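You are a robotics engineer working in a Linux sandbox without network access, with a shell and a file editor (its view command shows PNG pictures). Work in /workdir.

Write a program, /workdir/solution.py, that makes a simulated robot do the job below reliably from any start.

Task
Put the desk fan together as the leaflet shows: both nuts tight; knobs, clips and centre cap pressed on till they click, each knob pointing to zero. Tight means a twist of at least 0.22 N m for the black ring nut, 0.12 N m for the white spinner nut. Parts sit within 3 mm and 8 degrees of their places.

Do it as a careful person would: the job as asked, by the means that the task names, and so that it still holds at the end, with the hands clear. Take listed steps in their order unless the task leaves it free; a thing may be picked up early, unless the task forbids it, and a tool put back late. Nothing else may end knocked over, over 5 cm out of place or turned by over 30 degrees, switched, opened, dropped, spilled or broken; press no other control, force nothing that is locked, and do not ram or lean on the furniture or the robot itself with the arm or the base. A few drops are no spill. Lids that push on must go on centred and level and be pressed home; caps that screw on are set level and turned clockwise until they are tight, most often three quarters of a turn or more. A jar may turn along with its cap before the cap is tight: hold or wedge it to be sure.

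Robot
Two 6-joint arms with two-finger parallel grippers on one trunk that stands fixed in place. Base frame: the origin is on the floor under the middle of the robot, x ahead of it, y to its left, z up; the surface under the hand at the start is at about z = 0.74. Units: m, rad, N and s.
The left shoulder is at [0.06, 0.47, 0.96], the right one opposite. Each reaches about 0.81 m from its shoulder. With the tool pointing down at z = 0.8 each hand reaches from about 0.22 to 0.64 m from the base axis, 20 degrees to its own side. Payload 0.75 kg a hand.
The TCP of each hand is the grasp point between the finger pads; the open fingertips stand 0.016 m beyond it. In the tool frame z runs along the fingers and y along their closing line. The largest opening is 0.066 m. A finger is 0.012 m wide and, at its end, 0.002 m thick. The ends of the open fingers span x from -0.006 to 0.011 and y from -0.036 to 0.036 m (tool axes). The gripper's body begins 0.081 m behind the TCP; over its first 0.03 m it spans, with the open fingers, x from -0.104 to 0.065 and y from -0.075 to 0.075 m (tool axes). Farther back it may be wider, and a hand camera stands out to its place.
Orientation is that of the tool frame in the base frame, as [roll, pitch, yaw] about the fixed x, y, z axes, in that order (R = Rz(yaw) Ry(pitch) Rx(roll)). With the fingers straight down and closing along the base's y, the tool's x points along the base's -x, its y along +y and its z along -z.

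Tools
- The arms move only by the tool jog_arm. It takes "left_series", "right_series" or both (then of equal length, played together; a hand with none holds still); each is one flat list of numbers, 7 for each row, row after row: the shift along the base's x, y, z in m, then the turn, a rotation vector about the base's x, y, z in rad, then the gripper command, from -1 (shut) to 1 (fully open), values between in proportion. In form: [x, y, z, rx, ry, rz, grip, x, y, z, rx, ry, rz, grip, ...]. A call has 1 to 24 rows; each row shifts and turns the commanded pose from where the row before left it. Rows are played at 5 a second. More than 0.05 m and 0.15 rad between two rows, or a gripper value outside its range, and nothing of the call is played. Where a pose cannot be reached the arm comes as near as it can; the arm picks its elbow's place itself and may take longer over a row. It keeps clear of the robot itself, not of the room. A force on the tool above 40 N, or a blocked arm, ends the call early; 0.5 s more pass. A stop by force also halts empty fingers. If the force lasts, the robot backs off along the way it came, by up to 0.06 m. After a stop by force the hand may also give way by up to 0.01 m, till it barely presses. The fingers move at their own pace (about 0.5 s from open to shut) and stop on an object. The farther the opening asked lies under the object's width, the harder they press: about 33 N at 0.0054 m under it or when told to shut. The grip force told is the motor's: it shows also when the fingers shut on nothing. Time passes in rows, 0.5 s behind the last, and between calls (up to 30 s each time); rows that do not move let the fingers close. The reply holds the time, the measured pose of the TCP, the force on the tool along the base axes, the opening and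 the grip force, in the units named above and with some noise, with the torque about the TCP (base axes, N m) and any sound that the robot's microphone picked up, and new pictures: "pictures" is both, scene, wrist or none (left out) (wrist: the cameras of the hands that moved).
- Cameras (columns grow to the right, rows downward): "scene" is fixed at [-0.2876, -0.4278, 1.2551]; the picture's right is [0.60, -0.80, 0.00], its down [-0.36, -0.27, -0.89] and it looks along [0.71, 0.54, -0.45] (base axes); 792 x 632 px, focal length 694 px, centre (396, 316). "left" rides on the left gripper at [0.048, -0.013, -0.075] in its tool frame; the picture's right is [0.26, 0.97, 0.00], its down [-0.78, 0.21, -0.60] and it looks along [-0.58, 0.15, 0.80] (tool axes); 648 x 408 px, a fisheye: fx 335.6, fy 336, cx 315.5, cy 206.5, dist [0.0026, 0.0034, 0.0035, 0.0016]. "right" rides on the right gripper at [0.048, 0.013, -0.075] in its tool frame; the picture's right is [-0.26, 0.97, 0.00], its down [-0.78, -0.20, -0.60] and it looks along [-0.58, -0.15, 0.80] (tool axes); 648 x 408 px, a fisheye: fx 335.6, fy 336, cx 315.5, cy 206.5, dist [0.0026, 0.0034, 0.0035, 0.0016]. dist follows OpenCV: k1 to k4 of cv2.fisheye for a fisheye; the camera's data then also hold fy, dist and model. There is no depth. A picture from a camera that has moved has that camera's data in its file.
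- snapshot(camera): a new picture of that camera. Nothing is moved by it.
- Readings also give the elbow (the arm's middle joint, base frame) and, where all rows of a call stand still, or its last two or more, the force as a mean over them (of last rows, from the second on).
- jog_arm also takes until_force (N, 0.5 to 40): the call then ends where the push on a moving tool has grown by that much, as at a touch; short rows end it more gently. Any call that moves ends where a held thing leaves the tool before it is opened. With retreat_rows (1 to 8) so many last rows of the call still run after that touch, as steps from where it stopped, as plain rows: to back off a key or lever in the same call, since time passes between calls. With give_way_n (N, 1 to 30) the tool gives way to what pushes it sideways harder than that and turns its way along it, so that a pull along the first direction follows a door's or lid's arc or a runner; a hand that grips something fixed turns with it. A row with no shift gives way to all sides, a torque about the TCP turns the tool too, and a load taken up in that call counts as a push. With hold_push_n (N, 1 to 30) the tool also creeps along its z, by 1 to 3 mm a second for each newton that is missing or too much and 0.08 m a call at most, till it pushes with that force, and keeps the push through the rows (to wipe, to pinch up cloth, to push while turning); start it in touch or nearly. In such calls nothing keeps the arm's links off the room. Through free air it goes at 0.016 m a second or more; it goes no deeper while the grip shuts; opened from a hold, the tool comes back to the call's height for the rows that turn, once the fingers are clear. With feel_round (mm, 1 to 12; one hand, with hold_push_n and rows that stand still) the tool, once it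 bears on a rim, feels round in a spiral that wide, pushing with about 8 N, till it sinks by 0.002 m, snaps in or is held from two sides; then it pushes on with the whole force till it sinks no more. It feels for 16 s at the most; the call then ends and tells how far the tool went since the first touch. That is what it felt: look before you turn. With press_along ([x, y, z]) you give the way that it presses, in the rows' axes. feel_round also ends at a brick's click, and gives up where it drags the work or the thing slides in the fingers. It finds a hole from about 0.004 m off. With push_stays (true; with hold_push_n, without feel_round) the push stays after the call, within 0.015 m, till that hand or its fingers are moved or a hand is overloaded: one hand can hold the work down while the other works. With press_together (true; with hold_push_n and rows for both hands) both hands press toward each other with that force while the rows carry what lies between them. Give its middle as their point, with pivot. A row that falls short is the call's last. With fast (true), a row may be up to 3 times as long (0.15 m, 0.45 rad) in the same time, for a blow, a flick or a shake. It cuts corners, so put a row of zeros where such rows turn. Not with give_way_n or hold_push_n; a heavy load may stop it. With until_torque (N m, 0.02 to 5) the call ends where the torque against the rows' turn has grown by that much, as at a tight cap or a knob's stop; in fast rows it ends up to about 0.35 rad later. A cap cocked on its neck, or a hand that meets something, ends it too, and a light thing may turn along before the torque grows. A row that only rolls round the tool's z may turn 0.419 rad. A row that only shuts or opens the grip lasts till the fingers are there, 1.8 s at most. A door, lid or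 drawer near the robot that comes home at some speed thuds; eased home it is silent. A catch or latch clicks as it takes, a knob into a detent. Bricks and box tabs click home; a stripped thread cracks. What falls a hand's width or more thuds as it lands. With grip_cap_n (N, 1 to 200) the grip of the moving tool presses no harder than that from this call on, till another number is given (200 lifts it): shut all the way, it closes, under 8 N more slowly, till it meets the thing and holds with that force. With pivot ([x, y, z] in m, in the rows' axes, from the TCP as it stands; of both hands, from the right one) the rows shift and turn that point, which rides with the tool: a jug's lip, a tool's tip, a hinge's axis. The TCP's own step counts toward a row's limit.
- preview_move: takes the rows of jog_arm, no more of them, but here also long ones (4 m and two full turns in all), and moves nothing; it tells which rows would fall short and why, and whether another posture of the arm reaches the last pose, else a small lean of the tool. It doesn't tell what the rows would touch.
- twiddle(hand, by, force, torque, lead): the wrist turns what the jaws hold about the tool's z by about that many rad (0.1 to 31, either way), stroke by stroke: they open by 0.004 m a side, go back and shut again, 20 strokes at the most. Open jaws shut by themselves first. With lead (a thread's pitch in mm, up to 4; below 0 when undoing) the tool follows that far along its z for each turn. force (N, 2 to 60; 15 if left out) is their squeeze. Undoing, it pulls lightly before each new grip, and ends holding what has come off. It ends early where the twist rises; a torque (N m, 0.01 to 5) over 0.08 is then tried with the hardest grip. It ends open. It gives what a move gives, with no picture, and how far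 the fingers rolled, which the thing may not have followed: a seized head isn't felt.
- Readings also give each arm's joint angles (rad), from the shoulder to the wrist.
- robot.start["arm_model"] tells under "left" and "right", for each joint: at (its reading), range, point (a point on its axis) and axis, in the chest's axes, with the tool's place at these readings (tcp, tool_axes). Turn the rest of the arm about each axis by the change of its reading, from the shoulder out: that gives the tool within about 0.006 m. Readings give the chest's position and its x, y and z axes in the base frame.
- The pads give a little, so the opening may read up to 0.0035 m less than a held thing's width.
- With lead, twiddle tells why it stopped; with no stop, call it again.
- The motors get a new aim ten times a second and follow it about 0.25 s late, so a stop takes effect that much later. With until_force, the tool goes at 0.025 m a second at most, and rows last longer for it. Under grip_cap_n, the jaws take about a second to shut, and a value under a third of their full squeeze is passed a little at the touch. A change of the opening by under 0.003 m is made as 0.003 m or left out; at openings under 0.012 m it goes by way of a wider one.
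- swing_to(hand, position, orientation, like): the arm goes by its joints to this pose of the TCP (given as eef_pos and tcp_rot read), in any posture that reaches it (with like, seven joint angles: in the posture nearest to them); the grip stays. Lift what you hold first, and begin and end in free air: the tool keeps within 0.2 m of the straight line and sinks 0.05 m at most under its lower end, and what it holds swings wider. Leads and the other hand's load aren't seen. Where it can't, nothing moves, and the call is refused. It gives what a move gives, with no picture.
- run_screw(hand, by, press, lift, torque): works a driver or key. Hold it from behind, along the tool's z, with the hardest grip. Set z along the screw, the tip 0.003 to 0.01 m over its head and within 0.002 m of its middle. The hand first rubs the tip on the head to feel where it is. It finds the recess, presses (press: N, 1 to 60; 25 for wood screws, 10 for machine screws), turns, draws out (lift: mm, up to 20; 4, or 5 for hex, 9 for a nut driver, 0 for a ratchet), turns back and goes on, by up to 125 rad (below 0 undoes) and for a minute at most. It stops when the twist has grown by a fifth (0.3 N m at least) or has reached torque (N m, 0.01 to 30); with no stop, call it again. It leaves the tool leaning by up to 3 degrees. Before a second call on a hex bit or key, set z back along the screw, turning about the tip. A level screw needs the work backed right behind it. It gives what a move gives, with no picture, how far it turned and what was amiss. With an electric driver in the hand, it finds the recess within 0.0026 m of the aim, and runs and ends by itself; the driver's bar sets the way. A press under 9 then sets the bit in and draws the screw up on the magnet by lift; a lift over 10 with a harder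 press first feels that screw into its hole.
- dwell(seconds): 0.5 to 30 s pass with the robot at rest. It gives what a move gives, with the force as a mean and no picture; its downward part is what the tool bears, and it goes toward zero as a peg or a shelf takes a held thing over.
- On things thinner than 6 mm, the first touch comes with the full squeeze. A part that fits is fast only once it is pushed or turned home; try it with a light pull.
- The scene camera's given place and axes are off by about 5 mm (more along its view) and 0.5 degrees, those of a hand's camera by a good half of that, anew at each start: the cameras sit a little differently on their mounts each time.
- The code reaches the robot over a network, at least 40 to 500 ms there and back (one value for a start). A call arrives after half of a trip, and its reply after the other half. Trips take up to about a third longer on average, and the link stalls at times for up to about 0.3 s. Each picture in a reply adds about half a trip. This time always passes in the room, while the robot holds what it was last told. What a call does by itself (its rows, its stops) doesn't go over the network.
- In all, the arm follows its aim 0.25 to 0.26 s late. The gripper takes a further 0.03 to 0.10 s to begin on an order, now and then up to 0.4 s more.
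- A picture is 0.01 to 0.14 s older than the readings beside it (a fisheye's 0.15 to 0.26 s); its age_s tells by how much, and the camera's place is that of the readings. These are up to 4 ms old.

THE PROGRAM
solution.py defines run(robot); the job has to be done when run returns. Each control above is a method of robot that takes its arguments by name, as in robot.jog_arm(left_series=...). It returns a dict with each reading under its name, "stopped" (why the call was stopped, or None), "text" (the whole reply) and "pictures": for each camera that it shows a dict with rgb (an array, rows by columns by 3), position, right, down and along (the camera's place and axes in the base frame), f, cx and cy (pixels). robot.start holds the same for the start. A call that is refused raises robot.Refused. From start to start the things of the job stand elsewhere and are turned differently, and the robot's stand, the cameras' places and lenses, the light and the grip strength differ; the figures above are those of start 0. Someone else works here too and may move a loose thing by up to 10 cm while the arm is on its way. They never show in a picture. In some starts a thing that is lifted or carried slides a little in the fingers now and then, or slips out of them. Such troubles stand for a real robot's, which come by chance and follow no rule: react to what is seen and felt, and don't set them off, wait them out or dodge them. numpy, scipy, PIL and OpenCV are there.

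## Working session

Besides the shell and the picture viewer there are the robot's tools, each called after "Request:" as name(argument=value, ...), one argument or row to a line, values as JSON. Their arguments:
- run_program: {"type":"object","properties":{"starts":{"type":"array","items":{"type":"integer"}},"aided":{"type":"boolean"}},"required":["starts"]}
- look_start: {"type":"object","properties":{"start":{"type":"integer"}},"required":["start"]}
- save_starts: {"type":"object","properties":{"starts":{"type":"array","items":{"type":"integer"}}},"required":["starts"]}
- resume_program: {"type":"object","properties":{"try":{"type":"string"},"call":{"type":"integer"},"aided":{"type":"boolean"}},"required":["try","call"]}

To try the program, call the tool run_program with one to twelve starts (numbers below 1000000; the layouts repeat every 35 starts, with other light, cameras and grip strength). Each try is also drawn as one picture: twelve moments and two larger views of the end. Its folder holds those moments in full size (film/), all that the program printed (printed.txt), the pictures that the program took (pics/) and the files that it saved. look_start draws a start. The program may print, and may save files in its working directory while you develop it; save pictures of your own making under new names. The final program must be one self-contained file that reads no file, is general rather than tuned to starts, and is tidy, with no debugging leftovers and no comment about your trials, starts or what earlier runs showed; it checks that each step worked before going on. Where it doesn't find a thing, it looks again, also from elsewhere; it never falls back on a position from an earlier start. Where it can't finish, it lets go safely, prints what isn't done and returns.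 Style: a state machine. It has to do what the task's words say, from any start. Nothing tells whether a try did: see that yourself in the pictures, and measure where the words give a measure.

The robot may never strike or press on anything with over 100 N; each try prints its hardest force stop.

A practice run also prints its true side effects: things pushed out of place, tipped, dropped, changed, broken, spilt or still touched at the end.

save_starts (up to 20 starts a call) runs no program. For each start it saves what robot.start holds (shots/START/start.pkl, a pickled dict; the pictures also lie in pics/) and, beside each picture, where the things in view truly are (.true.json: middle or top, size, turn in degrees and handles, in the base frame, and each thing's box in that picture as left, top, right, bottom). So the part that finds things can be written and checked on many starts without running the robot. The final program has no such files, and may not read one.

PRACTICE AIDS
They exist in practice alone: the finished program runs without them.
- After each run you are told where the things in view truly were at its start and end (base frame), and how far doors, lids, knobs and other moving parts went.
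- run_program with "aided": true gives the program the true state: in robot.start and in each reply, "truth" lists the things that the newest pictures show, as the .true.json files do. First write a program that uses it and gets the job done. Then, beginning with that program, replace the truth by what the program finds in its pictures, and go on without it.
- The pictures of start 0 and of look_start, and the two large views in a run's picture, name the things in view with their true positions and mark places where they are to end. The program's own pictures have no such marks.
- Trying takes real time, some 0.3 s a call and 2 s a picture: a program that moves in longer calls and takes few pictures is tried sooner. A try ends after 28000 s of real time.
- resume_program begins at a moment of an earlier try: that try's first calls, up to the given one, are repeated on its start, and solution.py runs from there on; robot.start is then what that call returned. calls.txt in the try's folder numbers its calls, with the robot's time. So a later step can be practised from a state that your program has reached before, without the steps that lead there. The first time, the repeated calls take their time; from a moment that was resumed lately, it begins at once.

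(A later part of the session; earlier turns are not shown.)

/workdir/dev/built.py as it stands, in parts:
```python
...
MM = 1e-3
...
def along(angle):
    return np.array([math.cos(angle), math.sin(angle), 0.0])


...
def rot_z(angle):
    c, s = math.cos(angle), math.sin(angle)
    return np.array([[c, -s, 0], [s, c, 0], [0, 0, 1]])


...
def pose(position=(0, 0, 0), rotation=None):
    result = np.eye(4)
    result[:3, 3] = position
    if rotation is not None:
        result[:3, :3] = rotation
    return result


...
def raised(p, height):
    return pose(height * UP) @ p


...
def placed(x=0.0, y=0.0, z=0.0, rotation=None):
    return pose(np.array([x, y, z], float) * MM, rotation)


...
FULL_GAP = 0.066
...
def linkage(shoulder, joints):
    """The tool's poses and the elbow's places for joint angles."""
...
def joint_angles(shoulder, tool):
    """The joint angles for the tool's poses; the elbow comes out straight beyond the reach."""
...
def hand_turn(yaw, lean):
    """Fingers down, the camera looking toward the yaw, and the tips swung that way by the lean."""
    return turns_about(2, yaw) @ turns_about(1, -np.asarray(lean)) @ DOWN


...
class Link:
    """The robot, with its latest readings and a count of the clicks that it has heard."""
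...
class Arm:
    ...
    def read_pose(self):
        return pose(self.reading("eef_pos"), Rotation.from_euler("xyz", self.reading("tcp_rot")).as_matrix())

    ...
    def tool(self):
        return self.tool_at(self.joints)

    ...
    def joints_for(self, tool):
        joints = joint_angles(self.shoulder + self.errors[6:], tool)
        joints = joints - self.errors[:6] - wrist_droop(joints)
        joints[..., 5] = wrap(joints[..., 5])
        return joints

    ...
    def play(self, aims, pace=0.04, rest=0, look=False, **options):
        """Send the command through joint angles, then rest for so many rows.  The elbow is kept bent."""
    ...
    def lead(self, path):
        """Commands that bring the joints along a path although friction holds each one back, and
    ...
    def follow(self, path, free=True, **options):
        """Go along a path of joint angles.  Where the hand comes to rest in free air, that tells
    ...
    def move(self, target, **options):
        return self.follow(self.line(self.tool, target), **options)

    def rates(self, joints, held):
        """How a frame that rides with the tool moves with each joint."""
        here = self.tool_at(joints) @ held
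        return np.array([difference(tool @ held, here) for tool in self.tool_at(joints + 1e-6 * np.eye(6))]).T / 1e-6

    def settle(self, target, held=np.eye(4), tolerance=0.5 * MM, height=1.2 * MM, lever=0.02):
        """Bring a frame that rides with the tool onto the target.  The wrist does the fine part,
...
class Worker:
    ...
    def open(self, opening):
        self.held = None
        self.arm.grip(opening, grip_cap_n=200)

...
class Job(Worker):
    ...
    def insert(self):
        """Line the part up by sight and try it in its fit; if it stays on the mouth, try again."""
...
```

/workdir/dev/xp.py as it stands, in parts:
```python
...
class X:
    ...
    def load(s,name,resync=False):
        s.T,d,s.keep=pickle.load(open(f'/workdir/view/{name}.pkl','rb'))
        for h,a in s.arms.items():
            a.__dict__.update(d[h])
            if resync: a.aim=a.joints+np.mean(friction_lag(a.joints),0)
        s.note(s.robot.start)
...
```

Request:
run_program(
  starts=[101,104],
)

```text
start 101: the program ran to its end; ended at 185 s after 156 calls; force stops 0; side effects: none; picture: runs/040_start101/film.png
truly, at the start (base frame, m): desk fan stand middle [0.535, -0.01, 0.82], turned -7.0 degrees; small white guard middle [0.52, 0.162, 0.772], turned -90.0 degrees; hub spacer middle [0.329, 0.297, 0.752], turned -20.0 degrees; small orange propeller middle [0.348, 0.171, 0.758], turned -90.0 degrees; small teal guard middle [0.558, -0.203, 0.77], turned 84.0 degrees; black speed knob middle [0.433, -0.064, 0.756], turned 176.0 degrees; red timer knob middle [0.296, -0.021, 0.756], turned -173.0 degrees; black ring nut middle [0.561, 0.343, 0.753], turned 128.0 degrees; white spinner nut middle [0.273, 0.075, 0.755], turned 7.0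 degrees; rim clip middle [0.37, -0.181, 0.754], turned -27.0 degrees; rim clip middle [0.412, -0.27, 0.754], turned 164.0 degrees; rim clip middle [0.427, -0.423, 0.754], turned -15.0 degrees; rim clip middle [0.418, -0.134, 0.754], turned -10.0 degrees; centre cap middle [0.484, -0.331, 0.755], turned -179.0 degrees; grey work board middle [0.44, -0.043, 0.744], turned -90.0 degrees
truly, at the end (base frame, m): desk fan stand middle [0.535, -0.01, 0.82], turned -7.0 degrees; small white guard middle [0.52, 0.162, 0.772], turned -90.0 degrees; hub spacer middle [0.329, 0.297, 0.752], turned -20.0 degrees; small orange propeller middle [0.348, 0.171, 0.758], turned -90.0 degrees; small teal guard middle [0.558, -0.203, 0.77], turned 84.0 degrees; black speed knob middle [0.433, -0.064, 0.756], turned 176.0 degrees; red timer knob middle [0.296, -0.021, 0.756], turned -173.0 degrees; black ring nut middle [0.561, 0.343, 0.753], turned 128.0 degrees; white spinner nut middle [0.273, 0.075, 0.755], turned 7.0 degrees; rim clip middle [0.37, -0.181, 0.754], turned -27.0 degrees; rim clip middle [0.412, -0.27, 0.754], turned 164.0 degrees; rim clip middle [0.427, -0.423, 0.754], turned -15.0 degrees; rim clip middle [0.418, -0.134, 0.754], turned -10.0 degrees; centre cap middle [0.484, -0.331, 0.755], turned -179.0 degrees; grey work board middle [0.44, -0.043, 0.744], turned -90.0 degrees; leaflet middle [0.776, -0.034, 0.873], turned -92.0 degrees

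start 104: the program ran to its end; ended at 191 s after 156 calls; force stops 0; side effects: none; picture: runs/040_start104/film.png
truly, at the start (base frame, m): desk fan stand middle [0.469, 0.156, 0.82], turned -80.0 degrees; small white guard middle [0.544, 0.324, 0.772], turned -90.0 degrees; hub spacer middle [0.602, 0.175, 0.752], turned 151.0 degrees; small orange propeller middle [0.424, 0.5, 0.758], turned 12.0 degrees; small teal guard middle [0.545, -0.086, 0.77], turned -90.0 degrees; black speed knob middle [0.307, 0.139, 0.756], turned 9.0 degrees; red timer knob middle [0.506, -0.194, 0.756], turned -88.0 degrees; black ring nut middle [0.594, 0.452, 0.753], turned -86.0 degrees; white spinner nut middle [0.339, 0.468, 0.755], turned 62.0 degrees; rim clip middle [0.471, 0.019, 0.754], turned -102.0 degrees; rim clip middle [0.341, 0.183, 0.754], turned -99.0 degrees; rim clip middle [0.308, -0.112, 0.754], turned 141.0 degrees; rim clip middle [0.35, -0.114, 0.754], turned -162.0 degrees; centre cap middle [0.368, -0.052, 0.755], turned 43.0 degrees; grey work board middle [0.465, 0.119, 0.744], turned -90.0 degrees
truly, at the end (base frame, m): desk fan stand middle [0.469, 0.156, 0.82], turned -80.0 degrees; small white guard middle [0.544, 0.324, 0.772], turned -90.0 degrees; hub spacer middle [0.602, 0.175, 0.752], turned 151.0 degrees; small orange propeller middle [0.424, 0.5, 0.758], turned 12.0 degrees; small teal guard middle [0.545, -0.086, 0.77], turned -90.0 degrees; black speed knob middle [0.307, 0.139, 0.756], turned 9.0 degrees; red timer knob middle [0.506, -0.194, 0.756], turned -88.0 degrees; black ring nut middle [0.594, 0.452, 0.753], turned -86.0 degrees; white spinner nut middle [0.339, 0.468, 0.755], turned 62.0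 degrees; rim clip middle [0.471, 0.019, 0.754], turned -102.0 degrees; rim clip middle [0.341, 0.183, 0.754], turned -99.0 degrees; rim clip middle [0.308, -0.112, 0.754], turned 141.0 degrees; rim clip middle [0.35, -0.114, 0.754], turned -162.0 degrees; centre cap middle [0.368, -0.052, 0.755], turned 43.0 degrees; grey work board middle [0.465, 0.119, 0.744], turned -90.0 degrees
```

```bash
cd /workdir; cat > dev/t_creep.py <<'E'
import pickle,sys,numpy as np
import matplotlib; matplotlib.use('Agg')
E
python -c "import matplotlib" 2>&1; python - <<'E'
import pickle,numpy as np
for s in (101,104):
    L=pickle.load(open(f'/workdir/runs/040_start{s}/log.pkl','rb'))
    print(s,L[0][3]); a0,q0=L[0][2],L[0][3]; line=''; j=2; last=None
    for tag,t,a,q,F,M in L[1:]:
        if tag.startswith('j'):
            j=int(tag[1])
            if tag!=last: print(line); line=f'{tag:12s}'
            last=tag
        line+=f" {(a-a0)[j]*1e3:.0f}>{(q-q0)[j]*1e3:.1f}"+(f"({np.abs(np.delete(q-qp,j)).max()*1e3:.0f})" if 'qp' in dir() else '')
        qp=q
    print(line)
E
```

```text
Traceback (most recent call last):
  File "<string>", line 1, in <module>
    import matplotlib
ModuleNotFoundError: No module named 'matplotlib'
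101 [0.95718    0.69899153 0.84769106 0.00261039 1.61379736 0.05369006]

j2 big 1     30>9.9 30>6.7(4) 30>4.7(2) 30>7.2(2) 30>8.9(1)
j2 big -1    0>-8.5(2) 0>-6.8(3) 0>-8.5(1) 0>-7.1(2) 0>-10.2(2)
j2 small 1   4>-11.3(1) 8>-4.0(6) 12>13.9(10) 16>12.1(7) 20>13.8(1) 24>17.2(1) 28>18.0(1)
j2 small -1  24>17.3(3) 20>9.9(6) 16>5.2(2) 12>-8.3(3) 8>-8.8(0) 4>-6.9(5) 0>-24.1(9)
j2 small 1   4>-16.5(7) 8>1.0(9) 12>-1.8(4) 16>3.0(1) 20>5.2(1) 24>18.2(6) 28>15.4(10)
j4 big 1     20>17.1(2) 20>15.5(3) 20>18.5(2) 20>18.5(0) 20>17.6(2)
j4 big -1    0>9.6(2) 0>11.0(3) 0>8.3(2) 0>9.6(2) 0>10.0(2)
j4 small 1   2>8.0(0) 4>7.6(0) 6>9.5(1) 8>9.0(1) 10>9.0(0) 12>11.1(1) 14>10.7(3)
j4 small -1  12>16.3(1) 10>16.7(0) 8>17.3(1) 6>17.0(2) 4>14.8(1) 2>15.7(1) 0>11.0(1)
j4 small 1   2>11.0(0) 4>11.0(0) 6>10.7(0) 8>9.5(3) 10>9.5(0) 12>8.6(2) 14>10.0(1)
j1 big 1     50>56.4(3) 50>57.7(2) 50>57.3(1) 50>56.9(1) 50>58.7(1)
j1 big -1    0>47.2(5) 0>47.2(8) 0>46.8(1) 0>48.7(4) 0>44.3(3)
j1 small 1   8>44.0(5) 16>43.4(6) 24>44.8(11) 32>44.6(2) 40>48.1(8) 48>52.3(1) 56>63.0(6)
j1 small -1  48>62.6(1) 40>62.6(0) 32>61.8(0) 24>61.8(6) 16>48.3(11) 8>46.9(5) 0>35.5(2)
j1 small 1   8>35.0(8) 16>33.9(2) 24>33.9(0) 32>38.5(2) 40>42.9(4) 48>57.8(10) 56>58.5(4)
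j0 big 1     12>9.2(7) 12>9.0(2) 12>9.1(1) 12>9.2(1) 12>9.2(1)
j0 big -1    0>1.8(4) 0>1.6(1) 0>1.5(0) 0>1.4(1) 0>1.2(2)
j0 small 1   1>1.2(0) 3>1.2(0) 4>1.2(0) 6>1.5(4) 7>2.6(1) 9>2.7(1) 10>3.8(5)
j0 small -1  9>4.4(1) 7>4.5(2) 6>4.4(1) 4>4.4(0) 3>3.5(9) 1>3.8(1) 0>2.2(2)
j0 small 1   1>2.1(1) 3>2.0(1) 4>1.7(7) 6>1.8(1) 7>1.9(1) 9>2.0(1) 10>6.6(8)
j3 big 1     20>19.1(10) 20>20.7(3) 20>20.7(1) 20>20.8(1) 20>20.7(2)
j3 big -1    0>2.8(3) 0>3.7(2) 0>3.7(1) 0>3.7(0) 0>3.6(2)
j3 small 1   2>3.6(0) 4>3.6(3) 6>3.6(2) 8>3.3(3) 10>8.5(5) 12>10.4(1) 14>10.3(3)
j3 small -1  12>10.4(2) 10>10.4(2) 8>10.3(4) 6>10.0(9) 4>9.1(3) 2>9.1(1) 0>0.2(7)
j3 small 1   2>0.2(1) 4>0.2(0) 6>7.5(6) 8>7.4(2) 10>7.4(1) 12>7.4(1) 14>7.4(0)
104 [0.95307504 0.69695689 0.85767495 0.0064975  1.60465501 0.05069523]

j2 big 1     30>4.6(67) 30>8.0(2) 30>4.3(4) 30>6.6(2) 30>6.3(2)
j2 big -1    0>-26.0(9) 0>-27.0(1) 0>-23.8(3) 0>-25.2(1) 0>-26.6(1)
j2 small 1   4>-24.5(1) 8>-13.5(5) 12>-13.6(1) 16>-4.3(3) 20>-7.3(5) 24>-3.9(2) 28>-10.4(15)
j2 small -1  24>-6.7(8) 20>-6.7(0) 16>-10.9(1) 12>-12.8(0) 8>-34.6(9) 4>-28.4(8) 0>-28.4(0)
j2 small 1   4>-29.3(1) 8>-23.5(4) 12>-13.1(2) 16>-12.0(1) 20>-6.4(2) 24>-4.6(1) 28>-2.9(1)
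j4 big 1     20>35.2(1) 20>35.6(0) 20>36.5(2) 20>36.5(0) 20>37.2(1)
j4 big -1    0>26.8(6) 0>21.2(1) 0>20.2(1) 0>19.5(1) 0>20.8(1)
j4 small 1   2>18.4(3) 4>17.0(4) 6>17.0(0) 8>17.5(5) 10>16.9(1) 12>31.5(9) 14>28.1(3)
j4 small -1  12>27.8(1) 10>29.7(4) 8>30.6(2) 6>31.3(1) 4>32.1(2) 2>28.4(4) 0>16.9(4)
j4 small 1   2>16.9(0) 4>14.8(5) 6>13.0(5) 8>13.7(0) 10>14.3(1) 12>32.0(16) 14>29.3(2)
j1 big 1     50>57.5(1) 50>57.6(2) 50>57.8(1) 50>59.8(3) 50>59.5(4)
j1 big -1    0>34.2(12) 0>32.1(2) 0>32.0(1) 0>30.5(2) 0>28.9(0)
j1 small 1   8>28.9(2) 16>30.6(8) 24>29.6(7) 32>37.1(1) 40>46.4(1) 48>56.5(3) 56>68.0(9)
j1 small -1  48>66.9(5) 40>67.3(6) 32>67.3(3) 24>63.0(5) 16>47.2(6) 8>38.2(1) 0>36.4(4)
j1 small 1   8>36.9(6) 16>36.5(11) 24>37.3(4) 32>43.2(1) 40>53.1(7) 48>56.7(8) 56>64.5(6)
j0 big 1     12>14.6(5) 12>14.2(3) 12>14.2(0) 12>14.3(1) 12>14.2(1)
j0 big -1    0>3.5(1) 0>3.2(1) 0>3.2(0) 0>3.1(0) 0>2.8(1)
j0 small 1   1>3.0(3) 3>3.1(1) 4>3.1(0) 6>5.9(2) 7>8.8(2) 9>8.9(1) 10>13.0(2)
j0 small -1  9>13.0(0) 7>13.0(0) 6>12.9(0) 4>11.2(2) 3>9.6(4) 1>8.0(1) 0>4.5(4)
j0 small 1   1>4.3(1) 3>4.3(7) 4>4.2(2) 6>5.0(3) 7>7.4(12) 9>9.9(2) 10>12.0(3)
j3 big 1     20>14.1(4) 20>17.1(1) 20>17.1(0) 20>17.1(1) 20>17.2(3)
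j3 big -1    0>1.0(2) 0>-1.1(1) 0>-1.1(1) 0>-1.1(1) 0>-1.1(0)
j3 small 1   2>-1.0(4) 4>-1.0(0) 6>6.3(1) 8>6.3(0) 10>6.3(1) 12>6.2(4) 14>6.2(1)
j3 small -1  12>6.2(0) 10>6.2(1) 8>6.2(1) 6>6.2(0) 4>6.2(0) 2>5.9(2) 0>-2.2(9)
j3 small 1   2>-2.3(3) 4>4.8(1) 6>4.8(1) 8>4.9(1) 10>4.9(2) 12>4.9(0) 14>10.9(3)
```

```bash
cd /workdir; python - <<'E'
import pickle,numpy as np
np.set_printoptions(precision=2,suppress=True,linewidth=200,sign=' ',floatmode='fixed')
L=pickle.load(open(f'/workdir/runs/040_start104/log.pkl','rb'))
a0,q0=L[0][2],L[0][3]
f=lambda v,w=6,p=1:' '.join(f'{x:{w}.{p}f}' for x in v)
for tag,t,a,q,F,M in L[1:63]:
    print(f'{tag:12s}',f((a-a0)[[1,2,4]]*1e3,4,0),'|',f((q-q0)*1e3),'|',f(F),'|',f(M,6,2))
E
```

```text
j2 big 1        0   30    0 |    0.2    7.8    4.6   -1.1    4.7    1.2 |    0.5    0.7    1.8 |   0.08  -0.02  -0.01
  wait          0   30    0 |    0.1    6.6    8.0   -1.1    2.4    1.1 |    0.3   -0.2    2.5 |   0.01   0.02  -0.01
  wait          0   30    0 |    0.1    8.8    4.3   -1.0    6.0    0.1 |   -0.6   -1.9    1.6 |   0.05   0.07   0.02
  wait          0   30    0 |    0.2    8.0    6.6   -1.0    4.5    0.1 |   -0.7   -0.9    2.4 |   0.02   0.05   0.00
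  wait          0   30    0 |    0.0    9.7    6.3   -0.9    5.1   -0.0 |   -2.0   -1.1    0.9 |   0.05   0.06  -0.02
j2 big -1       0    0    0 |   -0.1   13.2  -26.0    0.1   13.8    0.0 |   -7.3  -10.2   -2.7 |   0.11  -0.15   0.02
  wait          0    0    0 |   -0.2   13.5  -27.0    0.1   14.4   -0.1 |   -7.0   -9.2   -2.4 |   0.08  -0.16  -0.04
  wait          0    0    0 |   -0.1   11.8  -23.8   -0.0   11.1    0.0 |   -6.0   -9.2   -1.6 |   0.06  -0.11   0.01
  wait          0    0    0 |   -0.1   12.5  -25.2   -0.0   11.7   -0.0 |   -5.8   -7.2   -1.8 |   0.10  -0.10  -0.01
  wait          0    0    0 |   -0.1   13.3  -26.6   -0.0   12.3   -0.1 |   -4.6   -6.8   -1.3 |   0.04  -0.13   0.02
j2 small 1      0    4    0 |   -0.2   14.0  -24.5    0.2   13.5   -0.1 |    2.8    4.4    1.3 |  -0.23   0.12  -0.02
j2 small 1      0    8    0 |    0.1   12.0  -13.5    0.4    8.5    0.2 |    3.3    5.0    3.3 |  -0.15   0.21  -0.02
j2 small 1      0   12    0 |   -0.0   12.6  -13.6    0.4    9.0    0.1 |    3.3    4.3    2.9 |  -0.09   0.16   0.01
j2 small 1      0   16    0 |    0.4   15.2   -4.3   -1.1    6.2    0.4 |   -4.0   -5.6   -3.6 |   0.25  -0.07   0.00
j2 small 1      0   20    0 |    0.4   15.4   -7.3   -1.0   11.0    0.4 |    0.8    1.5    0.1 |   0.05   0.07   0.00
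j2 small 1      0   24    0 |    0.3   14.2   -3.9   -1.0    8.7    0.3 |    1.7    2.7    0.8 |   0.08   0.01  -0.01
j2 small 1      0   28    0 |    0.3   16.1  -10.4   -0.5   23.3    0.3 |   -7.3  -10.6   -2.1 |   0.18  -0.21   0.00
j2 small -1     0   24    0 |    0.0   17.4   -6.7   -0.7   15.4    0.1 |    3.6    4.3    2.2 |  -0.21   0.15   0.00
j2 small -1     0   20    0 |    0.0   17.4   -6.7   -0.7   15.4    0.1 |   -0.5    0.8    0.3 |  -0.04   0.00   0.00
j2 small -1     0   16    0 |    0.6   16.1  -10.9   -0.9   16.8    0.6 |   -5.5   -8.0   -2.9 |   0.16  -0.10   0.02
j2 small -1     0   12    0 |    0.5   16.2  -12.8   -1.0   16.7    0.6 |   -5.3   -7.8   -3.0 |   0.08  -0.11  -0.01
j2 small -1     0    8    0 |    0.8   18.5  -34.6   -1.4   26.1    1.8 |   -1.7   -2.7    1.4 |  -0.08   0.06  -0.01
j2 small -1     0    4    0 |    0.8   16.7  -28.4   -1.7   17.7    0.9 |    3.1    4.3    3.0 |  -0.21   0.14  -0.01
j2 small -1     0    0    0 |    0.8   16.7  -28.4   -1.7   17.7    0.9 |   -4.1   -5.8   -2.1 |   0.14  -0.12   0.01
j2 small 1      0    4    0 |    0.7   17.1  -29.3   -1.7   18.3    0.7 |   -1.8   -2.7   -0.6 |   0.02   0.02   0.00
j2 small 1      0    8    0 |    0.6   17.8  -23.5   -1.6   13.8    1.6 |   -1.5   -1.3   -1.2 |   0.20  -0.08   0.01
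j2 small 1      0   12    0 |   -0.1   17.7  -13.1   -1.1   12.6   -0.1 |    6.4    8.3    3.1 |  -0.18   0.19   0.02
j2 small 1      0   16    0 |   -0.2   17.2  -12.0   -1.1   11.9   -0.2 |   -1.1   -2.0   -1.2 |   0.25  -0.07   0.01
j2 small 1      0   20    0 |    0.5   17.9   -6.4   -2.8   12.7    0.5 |    5.7    7.4    2.7 |  -0.14   0.22   0.02
j2 small 1      0   24    0 |    1.1   18.8   -4.6   -2.7   12.0   -0.9 |    2.6    2.8    0.7 |   0.18  -0.06   0.00
j2 small 1      0   28    0 |    1.5   18.8   -2.9   -2.6   12.3    0.4 |    4.3    5.6    2.3 |  -0.04   0.09   0.03
j4 big 1        0   28   20 |    1.2   17.7   -2.8   -1.5   35.2    0.2 |   -3.6   -5.0   -1.7 |   0.26  -0.12   0.01
  wait          0   28   20 |    1.2   17.7   -3.2   -1.5   35.6    0.2 |   -3.6   -4.9   -2.2 |   0.23  -0.09  -0.01
  wait          0   28   20 |    1.1   18.5   -4.9   -1.5   36.5    0.2 |   -2.8   -4.8   -1.6 |   0.22  -0.10   0.02
  wait          0   28   20 |    1.1   18.5   -4.9   -1.5   36.5    0.2 |   -2.8   -4.8   -2.0 |   0.23  -0.08   0.02
  wait          0   28   20 |    1.1   18.5   -5.5   -1.5   37.2    0.2 |   -1.6   -3.6   -1.1 |   0.16  -0.09  -0.03
j4 big -1       0   28    0 |    1.8   17.8  -11.5   -0.3   26.8   -0.1 |   -1.9   -3.1    0.5 |  -0.26   0.08   0.03
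  wait          0   28    0 |    1.9   18.1  -10.2   -0.5   21.2    0.9 |    2.5    4.2    1.8 |  -0.25   0.05   0.00
  wait          0   28    0 |    1.8   17.6   -8.7   -0.5   20.2    0.8 |    2.3    3.5    2.4 |  -0.26   0.06   0.00
  wait          0   28    0 |    1.8   17.6   -8.1   -0.5   19.5    0.8 |    2.1    3.2    2.5 |  -0.25   0.05   0.01
  wait          0   28    0 |    1.5   18.9   -8.6   -0.4   20.8    0.6 |    1.2    2.4    2.1 |  -0.18   0.05  -0.03
j4 small 1      0   28    2 |    1.7   18.8   -5.2   -0.3   18.4    0.7 |    4.3    5.7    2.7 |  -0.25   0.12  -0.01
j4 small 1      0   28    4 |    1.9   18.0   -0.9   -0.3   17.0   -0.1 |   -2.5   -2.2   -1.5 |   0.24  -0.04   0.02
j4 small 1      0   28    6 |    1.9   18.0   -0.9   -0.3   17.0   -0.1 |   -1.6   -2.5   -1.0 |   0.25  -0.10  -0.01
j4 small 1      0   28    8 |    1.4   18.5    4.0   -0.0   17.5   -0.5 |    5.0    6.8    1.5 |  -0.03   0.15  -0.01
j4 small 1      0   28   10 |    1.5   17.8    5.3   -0.0   16.9   -0.5 |    2.2    3.2   -0.2 |   0.15   0.01  -0.02
j4 small 1      0   28   12 |    2.0   19.5   -3.9   -1.6   31.5    0.0 |   -3.1   -4.7   -1.1 |   0.23  -0.04   0.01
j4 small 1      0   28   14 |    1.9   17.7   -0.7   -1.7   28.1    0.9 |    1.3    1.8    0.3 |  -0.03   0.11   0.01
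j4 small -1     0   28   12 |    2.0   17.4   -0.1   -1.7   27.8    1.0 |    2.2    1.8    1.2 |  -0.05   0.09   0.02
j4 small -1     0   28   10 |    1.9   17.5   -4.1   -1.8   29.7    0.9 |   -4.9   -6.3   -1.8 |   0.07  -0.05  -0.01
j4 small -1     0   28    8 |    1.9   18.3   -5.7   -1.8   30.6    0.9 |   -4.3   -5.7   -1.6 |   0.04  -0.06   0.00
j4 small -1     0   28    6 |    2.0   18.7   -6.9   -1.8   31.3    1.0 |   -4.1   -5.1   -1.9 |  -0.06   0.00   0.00
j4 small -1     0   28    4 |    1.2   19.3   -8.4    0.2   32.1    0.4 |   -3.1   -4.7   -0.7 |  -0.12   0.03  -0.02
j4 small -1     0   28    2 |    1.3   17.2   -4.6    0.0   28.4   -0.6 |   -2.5   -4.1   -0.2 |  -0.15   0.10   0.00
j4 small -1     0   28    0 |    1.6   19.3   -0.1   -0.1   16.9    0.6 |    2.7    3.6    1.0 |  -0.17   0.02  -0.01
j4 small 1      0   28    2 |    1.6   19.3   -0.1   -0.1   16.9    0.6 |   -2.0   -0.9   -0.3 |   0.07  -0.06   0.00
j4 small 1      0   28    4 |    1.5   18.3    4.9   -0.1   14.8   -0.5 |    3.2    3.5    0.7 |  -0.10   0.06   0.02
j4 small 1      0   28    6 |    1.7   18.3    9.8    0.1   13.0    0.7 |   -3.4   -4.8   -2.9 |   0.19  -0.14  -0.01
j4 small 1      0   28    8 |    1.9   18.0    9.4    0.1   13.7    0.9 |   -3.4   -4.5   -2.6 |   0.20  -0.15   0.01
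j4 small 1      0   28   10 |    1.7   18.3    8.5    0.1   14.3    0.8 |    1.8    1.9   -0.7 |   0.04  -0.01   0.01
j4 small 1      0   28   12 |    1.0   18.5   -7.5    0.1   32.0   -0.8 |   -6.8   -8.5   -2.9 |   0.27  -0.11   0.04
j4 small 1      0   28   14 |    1.0   17.1   -5.4    0.0   29.3   -0.9 |   -5.7   -7.7   -2.8 |   0.26  -0.11   0.00
```

```bash
cd /workdir; python - <<'E'
import sys; sys.path.insert(0,'dev')
from debug import *
sh=np.array([0.06,-0.47,0.96])
for s in (101,104):
    L=pickle.load(open(f'/workdir/runs/040_start{s}/log.pkl','rb'))
    a0,q0=L[0][2],L[0][3]; R=rot_z(q0[0]); C0=linkage(sh,a0)[0]; P0=linkage(sh,q0)[0]; last=None; line=''
    for tag,t,a,q,F,M in L[1:]:
        if tag.startswith('j') and tag!=last: print(line); line=f'{tag:11s}'; last=tag
        c=R.T@(linkage(sh,a)[0]-C0)[:3,3]*1e3; p=R.T@(linkage(sh,q)[0]-P0)[:3,3]*1e3; e=p-c
        line+=f' | {e[0]:4.1f} {e[1]:4.1f} {e[2]:5.1f}'
    print(line)
E
```

```text
j2 big 1    |  3.8  0.4   4.7 |  3.5  0.4   4.2 |  3.5  0.4   3.9 |  3.4  0.3   3.4 |  2.9  0.3   2.5
j2 big -1   |  0.4  0.1  -2.4 |  0.6  0.2  -2.4 |  0.7  0.2  -2.3 |  0.8  0.1  -2.3 |  1.1  0.0  -2.2
j2 small 1  |  1.8  0.0  -0.7 |  2.5 -0.2  -1.8 |  1.6  0.2  -5.3 |  1.4 -0.0  -4.2 |  2.0  0.0  -3.1 |  2.4 -0.1  -2.5 |  2.9 -0.2  -1.8
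j2 small -1 |  1.7 -0.1  -3.1 |  1.1 -0.2  -2.0 |  0.8 -0.2  -2.1 |  2.0 -0.4  -0.0 |  1.4 -0.4  -0.9 |  1.3 -0.5  -2.2 |  2.0 -0.6  -0.9
j2 small 1  |  2.7 -0.6  -1.8 |  1.9 -0.4  -5.1 |  2.3 -0.4  -4.3 |  2.3 -0.5  -3.9 |  2.7 -0.5  -2.9 |  2.1 -0.7  -5.9 |  1.5 -0.6  -3.7
j4 big 1    |  3.2 -0.9  -3.4 |  2.9 -1.0  -3.5 |  2.8 -0.9  -3.5 |  2.8 -0.9  -3.5 |  2.6 -0.9  -3.6
j4 big -1   |  0.7 -1.1  -3.1 |  0.9 -1.0  -2.9 |  1.0 -1.1  -2.8 |  1.3 -1.0  -2.7 |  1.6 -1.0  -2.5
j4 small 1  |  2.4 -1.0  -2.5 |  2.8 -1.0  -2.6 |  2.7 -1.0  -3.0 |  3.0 -0.8  -3.0 |  3.4 -0.8  -3.0 |  3.5 -0.8  -3.2 |  3.3 -1.0  -3.7
j4 small -1 |  2.0 -1.2  -3.5 |  1.6 -1.2  -3.3 |  1.2 -1.2  -3.2 |  1.2 -1.0  -2.7 |  1.5 -1.1  -2.6 |  1.1 -1.1  -2.4 |  1.4 -1.2  -2.4
j4 small 1  |  1.8 -1.2  -2.4 |  2.2 -1.2  -2.4 |  2.6 -1.2  -2.5 |  2.5 -1.3  -3.4 |  2.9 -1.3  -3.4 |  3.2 -1.2  -3.6 |  3.5 -1.3  -3.6
j1 big 1    |  3.3 -1.0   1.9 |  2.9 -0.9   0.6 |  2.8 -1.0   0.5 |  2.7 -1.0   0.3 |  2.7 -1.1  -0.3
j1 big -1   |  2.4 -0.8 -19.1 |  3.3 -0.8 -16.8 |  3.4 -0.8 -16.3 |  3.8 -0.8 -16.0 |  3.8 -0.8 -14.5
j1 small 1  |  3.7 -1.5 -11.4 |  3.3 -0.7  -8.8 |  2.1 -0.9  -4.0 |  2.6 -0.8   0.3 |  2.0 -1.1   0.3 |  2.0 -0.7   2.2 |  2.2 -1.0   2.4
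j1 small -1 |  1.9 -1.1  -1.8 |  1.7 -1.1  -6.1 |  1.4 -1.1 -10.0 |  1.3 -1.0 -12.6 |  2.1 -1.5 -12.2 |  0.7 -1.3 -16.0 |  1.2 -1.1 -13.7
j1 small 1  |  2.5 -1.0  -9.8 |  2.4 -1.1  -5.5 |  2.5 -1.1  -1.3 |  2.4 -0.8   1.2 |  2.5 -1.2   2.1 |  1.1 -1.2  -0.3 |  2.5 -0.9   3.8
j0 big 1    |  1.3 -1.5  -0.0 |  1.3 -1.2  -0.2 |  1.4 -1.1  -0.1 |  1.5 -1.1  -0.1 |  1.6 -1.1  -0.1
j0 big -1   |  1.8  1.3   0.6 |  1.8  1.3   0.7 |  1.9  1.2   0.6 |  2.0  1.1   0.6 |  2.2  1.0   0.5
j0 small 1  |  2.2  0.3   0.4 |  2.2 -0.5   0.3 |  2.2 -1.3   0.2 |  2.4 -2.1  -0.0 |  2.4 -2.3  -0.1 |  2.5 -3.0  -0.2 |  2.0 -3.2  -1.6
j0 small -1 |  2.1 -2.1  -1.7 |  1.9 -1.3  -1.9 |  1.8 -0.6  -1.9 |  1.8  0.2  -2.0 |  2.5  0.8  -3.6 |  2.4  1.5  -3.7 |  2.6  1.4  -3.6
j0 small 1  |  2.7  0.6  -3.9 |  2.6 -0.3  -4.0 |  1.6 -1.2  -3.2 |  1.7 -1.9  -3.1 |  1.8 -2.6  -3.1 |  1.9 -3.4  -3.0 |  2.6 -1.8  -4.3
j3 big 1    |  1.2 -2.4  -3.6 |  1.5 -2.1  -2.5 |  1.6 -2.0  -2.4 |  1.7 -1.9  -2.3 |  2.0 -1.9  -2.0
j3 big -1   |  1.4 -1.6  -2.2 |  2.2 -1.3  -2.3 |  2.1 -1.3  -2.3 |  2.1 -1.3  -2.4 |  2.0 -1.4  -2.7
j3 small 1  |  2.0 -1.8  -2.7 |  2.3 -2.2  -4.2 |  2.1 -2.6  -4.3 |  1.9 -1.4  -4.0 |  1.2 -0.7  -3.7 |  1.3 -1.1  -3.6 |  1.5 -1.5  -3.5
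j3 small -1 |  1.1 -1.1  -3.4 |  1.2 -0.7  -3.3 |  1.7 -0.1  -2.3 |  2.8  0.3  -2.8 |  2.7  0.6  -2.9 |  2.6  1.0  -3.0 |  2.1 -0.6  -5.2
j3 small 1  |  2.0 -1.1  -5.3 |  2.0 -1.5  -5.3 |  0.7 -0.3  -4.9 |  0.8 -0.8  -4.7 |  0.9 -1.1  -4.6 |  1.0 -1.4  -4.5 |  1.0 -1.8  -4.5

j2 big 1    |  3.8 -0.1   3.4 |  3.6 -0.1   3.0 |  3.6 -0.1   3.0 |  3.5 -0.1   2.7 |  3.4 -0.2   1.9
j2 big -1   |  2.2 -0.0   0.7 |  2.3 -0.1   0.8 |  2.4 -0.0   0.8 |  2.5 -0.1   0.8 |  2.6 -0.1   0.8
j2 small 1  |  2.7 -0.0   1.0 |  2.4  0.1  -0.0 |  3.0  0.1   0.9 |  2.5  0.0  -2.0 |  2.9  0.0  -0.0 |  3.5 -0.0   0.7 |  2.6  0.1   2.9
j2 small -1 |  2.7 -0.1  -0.1 |  1.9 -0.1  -1.2 |  1.7  0.2  -0.5 |  1.3  0.1  -1.2 |  2.9  0.1   2.8 |  2.6  0.1   0.7 |  1.9  0.1  -0.5
j2 small 1  |  2.7  0.0   0.8 |  3.2  0.0  -0.1 |  2.2 -0.3  -1.9 |  2.9 -0.3  -0.8 |  2.4 -0.2  -1.6 |  2.9  0.1  -1.5 |  3.3  0.3  -0.8
j4 big 1    |  2.7  0.4  -0.1 |  2.7  0.4  -0.0 |  2.8  0.3   0.1 |  2.8  0.3   0.1 |  2.8  0.3   0.3
j4 big -1   |  2.1  0.9   2.4 |  2.9  0.9   1.8 |  2.9  0.9   1.6 |  2.9  0.9   1.4 |  2.7  0.7   0.9
j4 small 1  |  2.9  0.9  -0.1 |  2.7  1.0  -0.9 |  3.1  1.0  -0.9 |  2.4  0.8  -2.6 |  2.7  0.8  -2.6 |  2.0  0.8  -0.8 |  2.5  0.7  -0.8
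j4 small -1 |  2.0  0.8  -0.8 |  2.0  0.7   0.4 |  1.8  0.7   0.5 |  1.5  0.7   0.6 |  1.2  0.7   0.7 |  0.8  0.7   0.7 |  1.8  0.8  -1.8
j4 small 1  |  2.2  0.8  -1.8 |  2.0  0.8  -2.8 |  1.8  1.0  -4.2 |  2.1  1.1  -3.9 |  2.6  1.0  -3.8 |  2.6  0.6   0.8 |  3.2  0.6   0.9
j1 big 1    |  2.8  0.7   5.7 |  2.8  0.7   5.2 |  2.8  0.9   5.0 |  2.7  0.9   4.7 |  2.2  0.6   3.7
j1 big -1   |  1.1  1.2 -12.9 |  0.9  0.9 -12.3 |  0.9  0.9 -12.0 |  1.0  1.1 -11.7 |  0.9  1.0 -10.9
j1 small 1  |  0.9  0.5  -6.4 |  1.3  0.9  -0.8 |  2.0  0.6   2.8 |  2.1  1.0   3.4 |  1.9  0.9   2.9 |  1.6  0.7   2.6 |  2.1  0.2   3.3
j1 small -1 |  1.6  0.0  -1.8 |  1.9  0.3  -4.5 |  1.7 -0.2  -8.6 |  1.6 -0.4 -12.0 |  0.8 -0.3  -9.4 |  1.4 -0.3  -8.5 |  1.1 -0.4 -11.3
j1 small 1  |  1.8 -0.2  -8.0 |  2.4  0.7  -0.4 |  2.7  1.6   2.3 |  2.2  1.5   3.1 |  3.4  1.6   4.0 |  2.9  1.5   3.9 |  2.5  1.4   5.3
j0 big 1    |  2.5  1.0   3.4 |  2.5  1.4   3.3 |  2.5  1.4   3.2 |  2.6  1.5   3.2 |  2.8  1.4   3.0
j0 big -1   |  3.0  1.9   3.1 |  3.0  1.7   3.0 |  3.0  1.7   2.9 |  3.0  1.6   2.8 |  3.0  1.5   2.6
j0 small 1  |  2.8  0.8   2.4 |  2.9  0.1   2.3 |  2.9 -0.7   2.3 |  3.1 -0.0   2.4 |  3.1  0.3   2.3 |  3.2 -0.4   2.2 |  3.0  1.0   2.2
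j0 small -1 |  3.0  1.8   2.1 |  3.0  2.5   2.0 |  3.1  3.3   1.9 |  2.8  3.2   1.9 |  2.7  3.0   1.7 |  3.0  3.0   1.4 |  2.9  1.9   1.6
j0 small 1  |  2.8  1.0   1.9 |  3.4  0.3   3.6 |  3.4 -0.5   3.5 |  3.4 -1.2   2.8 |  2.5 -0.9   1.0 |  2.0 -0.3   0.1 |  2.4 -0.0  -0.1
j3 big 1    |  2.2 -0.5  -0.2 |  2.3  0.0  -0.1 |  2.3  0.0  -0.1 |  2.3  0.1   0.0 |  2.6  0.4   0.1
j3 big -1   |  2.8  1.1  -0.2 |  2.7  0.9  -0.3 |  2.7  0.9  -0.3 |  2.6  0.9  -0.4 |  2.6  0.9  -0.5
j3 small 1  |  1.9  0.4  -0.9 |  1.9 -0.0  -1.0 |  1.8  1.2  -1.3 |  1.8  0.8  -1.2 |  1.9  0.5  -1.2 |  1.8  0.1  -1.1 |  1.9 -0.2  -1.1
j3 small -1 |  1.9  0.2  -1.0 |  2.0  0.6  -1.0 |  1.9  1.0  -1.0 |  2.0  1.3  -1.1 |  1.9  1.7  -1.1 |  2.0  0.8  -0.9 |  2.4 -0.2   0.8
j3 small 1  |  2.5 -0.6   0.9 |  2.4  0.2   0.9 |  2.5 -0.1   0.9 |  2.3 -0.7   0.2 |  2.1 -1.1   0.1 |  2.1 -1.5   0.1 |  2.1 -0.3  -0.2
```

```bash
cd /workdir; cat > dev/x_creep.py <<'E'
"""repeatability of run-up descents"""
import sys; sys.path.insert(0,'/workdir/dev')
from debug import *
def run(robot):
    link=Link(robot); arm=Arm(link,'right'); arm.opening=FULL_GAP
    log=[]; rng=np.random.default_rng(1)
    arm.play([arm.joints_for(pose((0.36,-0.03,0.96),hand_turn(0.9,0)))],rest=3)
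    base=linkage(arm.shoulder,arm.aim)[0]; R=rot_z(arm.aim[0]); e=np.eye(6)
    def at(v): return joint_angles(arm.shoulder,pose(R@np.array(v)*MM)@base)
    variants={
     'vert4':lambda d:([at(d+[0,0,32]),at(d)],0.004),
     'vert10':lambda d:([at(d+[0,0,32]),at(d)],0.010),
     'dog5':lambda d:([at(d+[-6,8,32]),at(d+[0,0,10]),at(d)],0.005),
     'slope5':lambda d:([at(d+[0,10,32]),at(d)],0.005),
     'shoulder':lambda d:([at(d)-e[1]*0.06,at(d)],0.005),
     'sh+dog':lambda d:([at(d)-e[1]*0.06+np.array([.015,0,.03,.02,.02,0]),at(d)-e[1]*0.025,at(d)],0.005),
     'wiggle':lambda d:([at(d)-e[1]*0.06]+[at(d)-e[1]*(0.06-.01*k)+np.array([.008,0,.02,.015,.015,0])*(-1)**k*(1-k/6) for k in range(1,7)],0.02),
    }
    for name,f in variants.items():
        for k in range(13):
            d=np.r_[rng.uniform(-2,2,2),0]; aims,pace=f(d)
            arm.play(aims,pace=pace,rest=1)
            log.append((name,d,R.T@(arm.read_pose()-base)[:3,3]*1e3))
    pickle.dump(log,open('log.pkl','wb'))
E
cat > dev/t_rep.py <<'E'
import pickle,sys,glob,numpy as np
np.set_printoptions(precision=2,suppress=True,linewidth=200,sign=' ',floatmode='fixed')
for d in sorted(glob.glob('/workdir/runs/%s_*'%sys.argv[1])):
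    L=pickle.load(open(d+'/log.pkl','rb')); print(d[-8:])
    for name in dict.fromkeys(l[0] for l in L):
        E=np.array([p-c for n,c,p in L if n==name])[1:]
        print(f'  {name:9s} mean',E.mean(0),'std',E.std(0),'step',np.diff(E,axis=0).std(0))
E
```

```text
(no output)
```

Request:
run_program(
  starts=[101,104],
)

```text
start 101: the program ran to its end; ended at 313 s after 92 calls; force stops 0; side effects: none; picture: runs/041_start101/film.png
truly, at the start (base frame, m): desk fan stand middle [0.535, -0.01, 0.82], turned -7.0 degrees; small white guard middle [0.52, 0.162, 0.772], turned -90.0 degrees; hub spacer middle [0.329, 0.297, 0.752], turned -20.0 degrees; small orange propeller middle [0.348, 0.171, 0.758], turned -90.0 degrees; small teal guard middle [0.558, -0.203, 0.77], turned 84.0 degrees; black speed knob middle [0.433, -0.064, 0.756], turned 176.0 degrees; red timer knob middle [0.296, -0.021, 0.756], turned -173.0 degrees; black ring nut middle [0.561, 0.343, 0.753], turned 128.0 degrees; white spinner nut middle [0.273, 0.075, 0.755], turned 7.0 degrees; rim clip middle [0.37, -0.181, 0.754], turned -27.0 degrees; rim clip middle [0.412, -0.27, 0.754], turned 164.0 degrees; rim clip middle [0.427, -0.423, 0.754], turned -15.0 degrees; rim clip middle [0.418, -0.134, 0.754], turned -10.0 degrees; centre cap middle [0.484, -0.331, 0.755], turned -179.0 degrees; grey work board middle [0.44, -0.043, 0.744], turned -90.0 degrees
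truly, at the end (base frame, m): desk fan stand middle [0.535, -0.01, 0.82], turned -7.0 degrees; small white guard middle [0.52, 0.162, 0.772], turned -90.0 degrees; hub spacer middle [0.329, 0.297, 0.752], turned -20.0 degrees; small orange propeller middle [0.348, 0.171, 0.758], turned -90.0 degrees; small teal guard middle [0.558, -0.203, 0.77], turned 84.0 degrees; black speed knob middle [0.433, -0.064, 0.756], turned 176.0 degrees; red timer knob middle [0.296, -0.021, 0.756], turned -173.0 degrees; black ring nut middle [0.561, 0.343, 0.753], turned 128.0 degrees; white spinner nut middle [0.273, 0.075, 0.755], turned 7.0 degrees; rim clip middle [0.37, -0.181, 0.754], turned -27.0 degrees; rim clip middle [0.412, -0.27, 0.754], turned 164.0 degrees; rim clip middle [0.427, -0.423, 0.754], turned -15.0 degrees; rim clip middle [0.418, -0.134, 0.754], turned -10.0 degrees; centre cap middle [0.484, -0.331, 0.755], turned -179.0 degrees; grey work board middle [0.44, -0.043, 0.744], turned -90.0 degrees; leaflet middle [0.776, -0.034, 0.873], turned -92.0 degrees

start 104: the program ran to its end; ended at 316 s after 92 calls; force stops 0; side effects: none; picture: runs/041_start104/film.png
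truly, at the start (base frame, m): desk fan stand middle [0.469, 0.156, 0.82], turned -80.0 degrees; small white guard middle [0.544, 0.324, 0.772], turned -90.0 degrees; hub spacer middle [0.602, 0.175, 0.752], turned 151.0 degrees; small orange propeller middle [0.424, 0.5, 0.758], turned 12.0 degrees; small teal guard middle [0.545, -0.086, 0.77], turned -90.0 degrees; black speed knob middle [0.307, 0.139, 0.756], turned 9.0 degrees; red timer knob middle [0.506, -0.194, 0.756], turned -88.0 degrees; black ring nut middle [0.594, 0.452, 0.753], turned -86.0 degrees; white spinner nut middle [0.339, 0.468, 0.755], turned 62.0 degrees; rim clip middle [0.471, 0.019, 0.754], turned -102.0 degrees; rim clip middle [0.341, 0.183, 0.754], turned -99.0 degrees; rim clip middle [0.308, -0.112, 0.754], turned 141.0 degrees; rim clip middle [0.35, -0.114, 0.754], turned -162.0 degrees; centre cap middle [0.368, -0.052, 0.755], turned 43.0 degrees; grey work board middle [0.465, 0.119, 0.744], turned -90.0 degrees
truly, at the end (base frame, m): desk fan stand middle [0.469, 0.156, 0.82], turned -80.0 degrees; small white guard middle [0.544, 0.324, 0.772], turned -90.0 degrees; hub spacer middle [0.602, 0.175, 0.752], turned 151.0 degrees; small orange propeller middle [0.424, 0.5, 0.758], turned 12.0 degrees; small teal guard middle [0.545, -0.086, 0.77], turned -90.0 degrees; black speed knob middle [0.307, 0.139, 0.756], turned 9.0 degrees; red timer knob middle [0.506, -0.194, 0.756], turned -88.0 degrees; black ring nut middle [0.594, 0.452, 0.753], turned -86.0 degrees; white spinner nut middle [0.339, 0.468, 0.755], turned 62.0 degrees; rim clip middle [0.471, 0.019, 0.754], turned -102.0 degrees; rim clip middle [0.341, 0.183, 0.754], turned -99.0 degrees; rim clip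 middle [0.308, -0.112, 0.754], turned 141.0 degrees; rim clip middle [0.35, -0.114, 0.754], turned -162.0 degrees; centre cap middle [0.368, -0.052, 0.755], turned 43.0 degrees; grey work board middle [0.465, 0.119, 0.744], turned -90.0 degrees
```

```bash
cd /workdir; python dev/t_rep.py 041
```

```text
start101
  vert4     mean [ -0.69  -0.41 -12.96] std [ 0.63  0.76  2.56] step [ 0.98  0.98  3.67]
  vert10    mean [ -0.43  -1.07 -12.93] std [ 0.65  1.01  3.12] step [ 1.18  1.72  4.81]
  dog5      mean [-0.46  0.25 -4.98] std [ 0.30  0.49  1.92] step [ 0.32  0.77  3.63]
  slope5    mean [ -1.42   1.08 -10.89] std [ 0.71  0.73  3.22] step [ 0.89  0.80  3.29]
  shoulder  mean [-2.05  0.16 -2.31] std [ 0.60  0.95  1.26] step [ 0.96  0.69  2.17]
  sh+dog    mean [-3.11  1.37 -1.83] std [ 0.65  0.93  1.42] step [ 0.52  1.18  1.91]
  wiggle    mean [-3.27  0.81 -0.22] std [ 0.79  0.49  1.27] step [ 0.90  0.66  1.69]
start104
  vert4     mean [ -1.35   0.03 -11.51] std [ 0.50  0.70  2.65] step [ 0.60  1.10  2.63]
  vert10    mean [ -1.24  -0.25 -13.89] std [ 0.36  1.07  2.73] step [ 0.56  1.53  3.16]
  dog5      mean [-1.35  0.25 -4.84] std [ 0.83  0.46  2.44] step [ 0.74  0.69  4.36]
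  slope5    mean [ -1.85   0.82 -10.83] std [ 0.85  0.67  2.74] step [ 1.49  0.85  3.82]
  shoulder  mean [-1.99  0.27 -1.47] std [ 0.58  0.51  0.90] step [ 0.94  0.61  1.18]
  sh+dog    mean [-3.27  0.78 -1.34] std [ 0.41  0.54  1.35] step [ 0.50  0.80  1.72]
  wiggle    mean [-3.44  0.90 -0.13] std [ 0.84  0.71  1.13] step [ 1.18  0.93  1.25]
```

```bash
cd /workdir; cat > dev/x_creep.py <<'E'
"""fine steps and short descents"""
import sys; sys.path.insert(0,'/workdir/dev')
from debug import *
def run(robot):
    link=Link(robot); arm=Arm(link,'right'); arm.opening=FULL_GAP
    log=[]; rng=np.random.default_rng(1); held=placed(0,0,20); e=np.eye(6)
    home=pose((0.36,-0.03,0.95),hand_turn(0.9,0))
    arm.move(home,rest=2); arm.move(raised(home,-.01),rest=2); R=rot_z(arm.aim[0])
    def step_for(miss): return np.r_[0,0,0,np.linalg.solve(arm.rates(arm.joints,held)[[0,1,5],3:],miss[[0,1,5]])]
    W=np.array([0,0,0,1,1,1.])
    def direct(s): arm.follow([arm.joints+s],rest=1)
    def centred(s): arm.follow([arm.joints+s],rest=1)
    def runup(s):
        q=arm.joints; arm.follow([q+s-np.sign(s)*.015,q+s],rest=1)
    def runup1(s):
        q=arm.joints; arm.follow([q+s-W*.02,q+s],rest=1)
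    def shake(s):
        c=np.where(W,arm.joints+s,arm.aim); arm.play([c+W*.014,c-W*.010,c+W*.006,c-W*.003,c],rest=1)
    def pulse(s):
        aims,_=arm.lead([arm.joints+s]); arm.play([aims[-1]+np.sign(s)*.004,aims[-1]-np.sign(s)*.002],rest=1)
    for rep in range(22):
        arm.settle(raised(home,-.01)@held,held,2*MM,3*MM)
        for f in (direct,runup,runup1,shake,pulse):
            p=arm.tool@held; a=rng.uniform(0,6.28); d=rng.uniform(.6,2.2)*MM*along(a)
            f(step_for(np.r_[d,0,0,0])); log.append((f.__name__,R.T@d*1e3,R.T@(arm.tool@held-p)[:3,3]*1e3))
        p=arm.tool@held
        if rep%2:
            q=arm.joints; r=arm.rates(q,held)[:3,1]; s=e[1]*-6*MM/r[2]; arm.follow([q+s],rest=1,pace=.004)
            got=(arm.tool@held-p)[:3,3]; log.append(('dip',R.T@np.r_[r[:2]*got[2]/r[2],-6*MM]*1e3,R.T@got*1e3))
        else:
            arm.move(raised(arm.tool,-6*MM),rest=1,pace=.004); log.append(('lower',np.array([0,0,-6.]),R.T@(arm.tool@held-p)[:3,3]*1e3))
        arm.move(raised(home,-.004),rest=1)
    pickle.dump(log,open('log.pkl','wb'))
E
```

```text
(no output)
```

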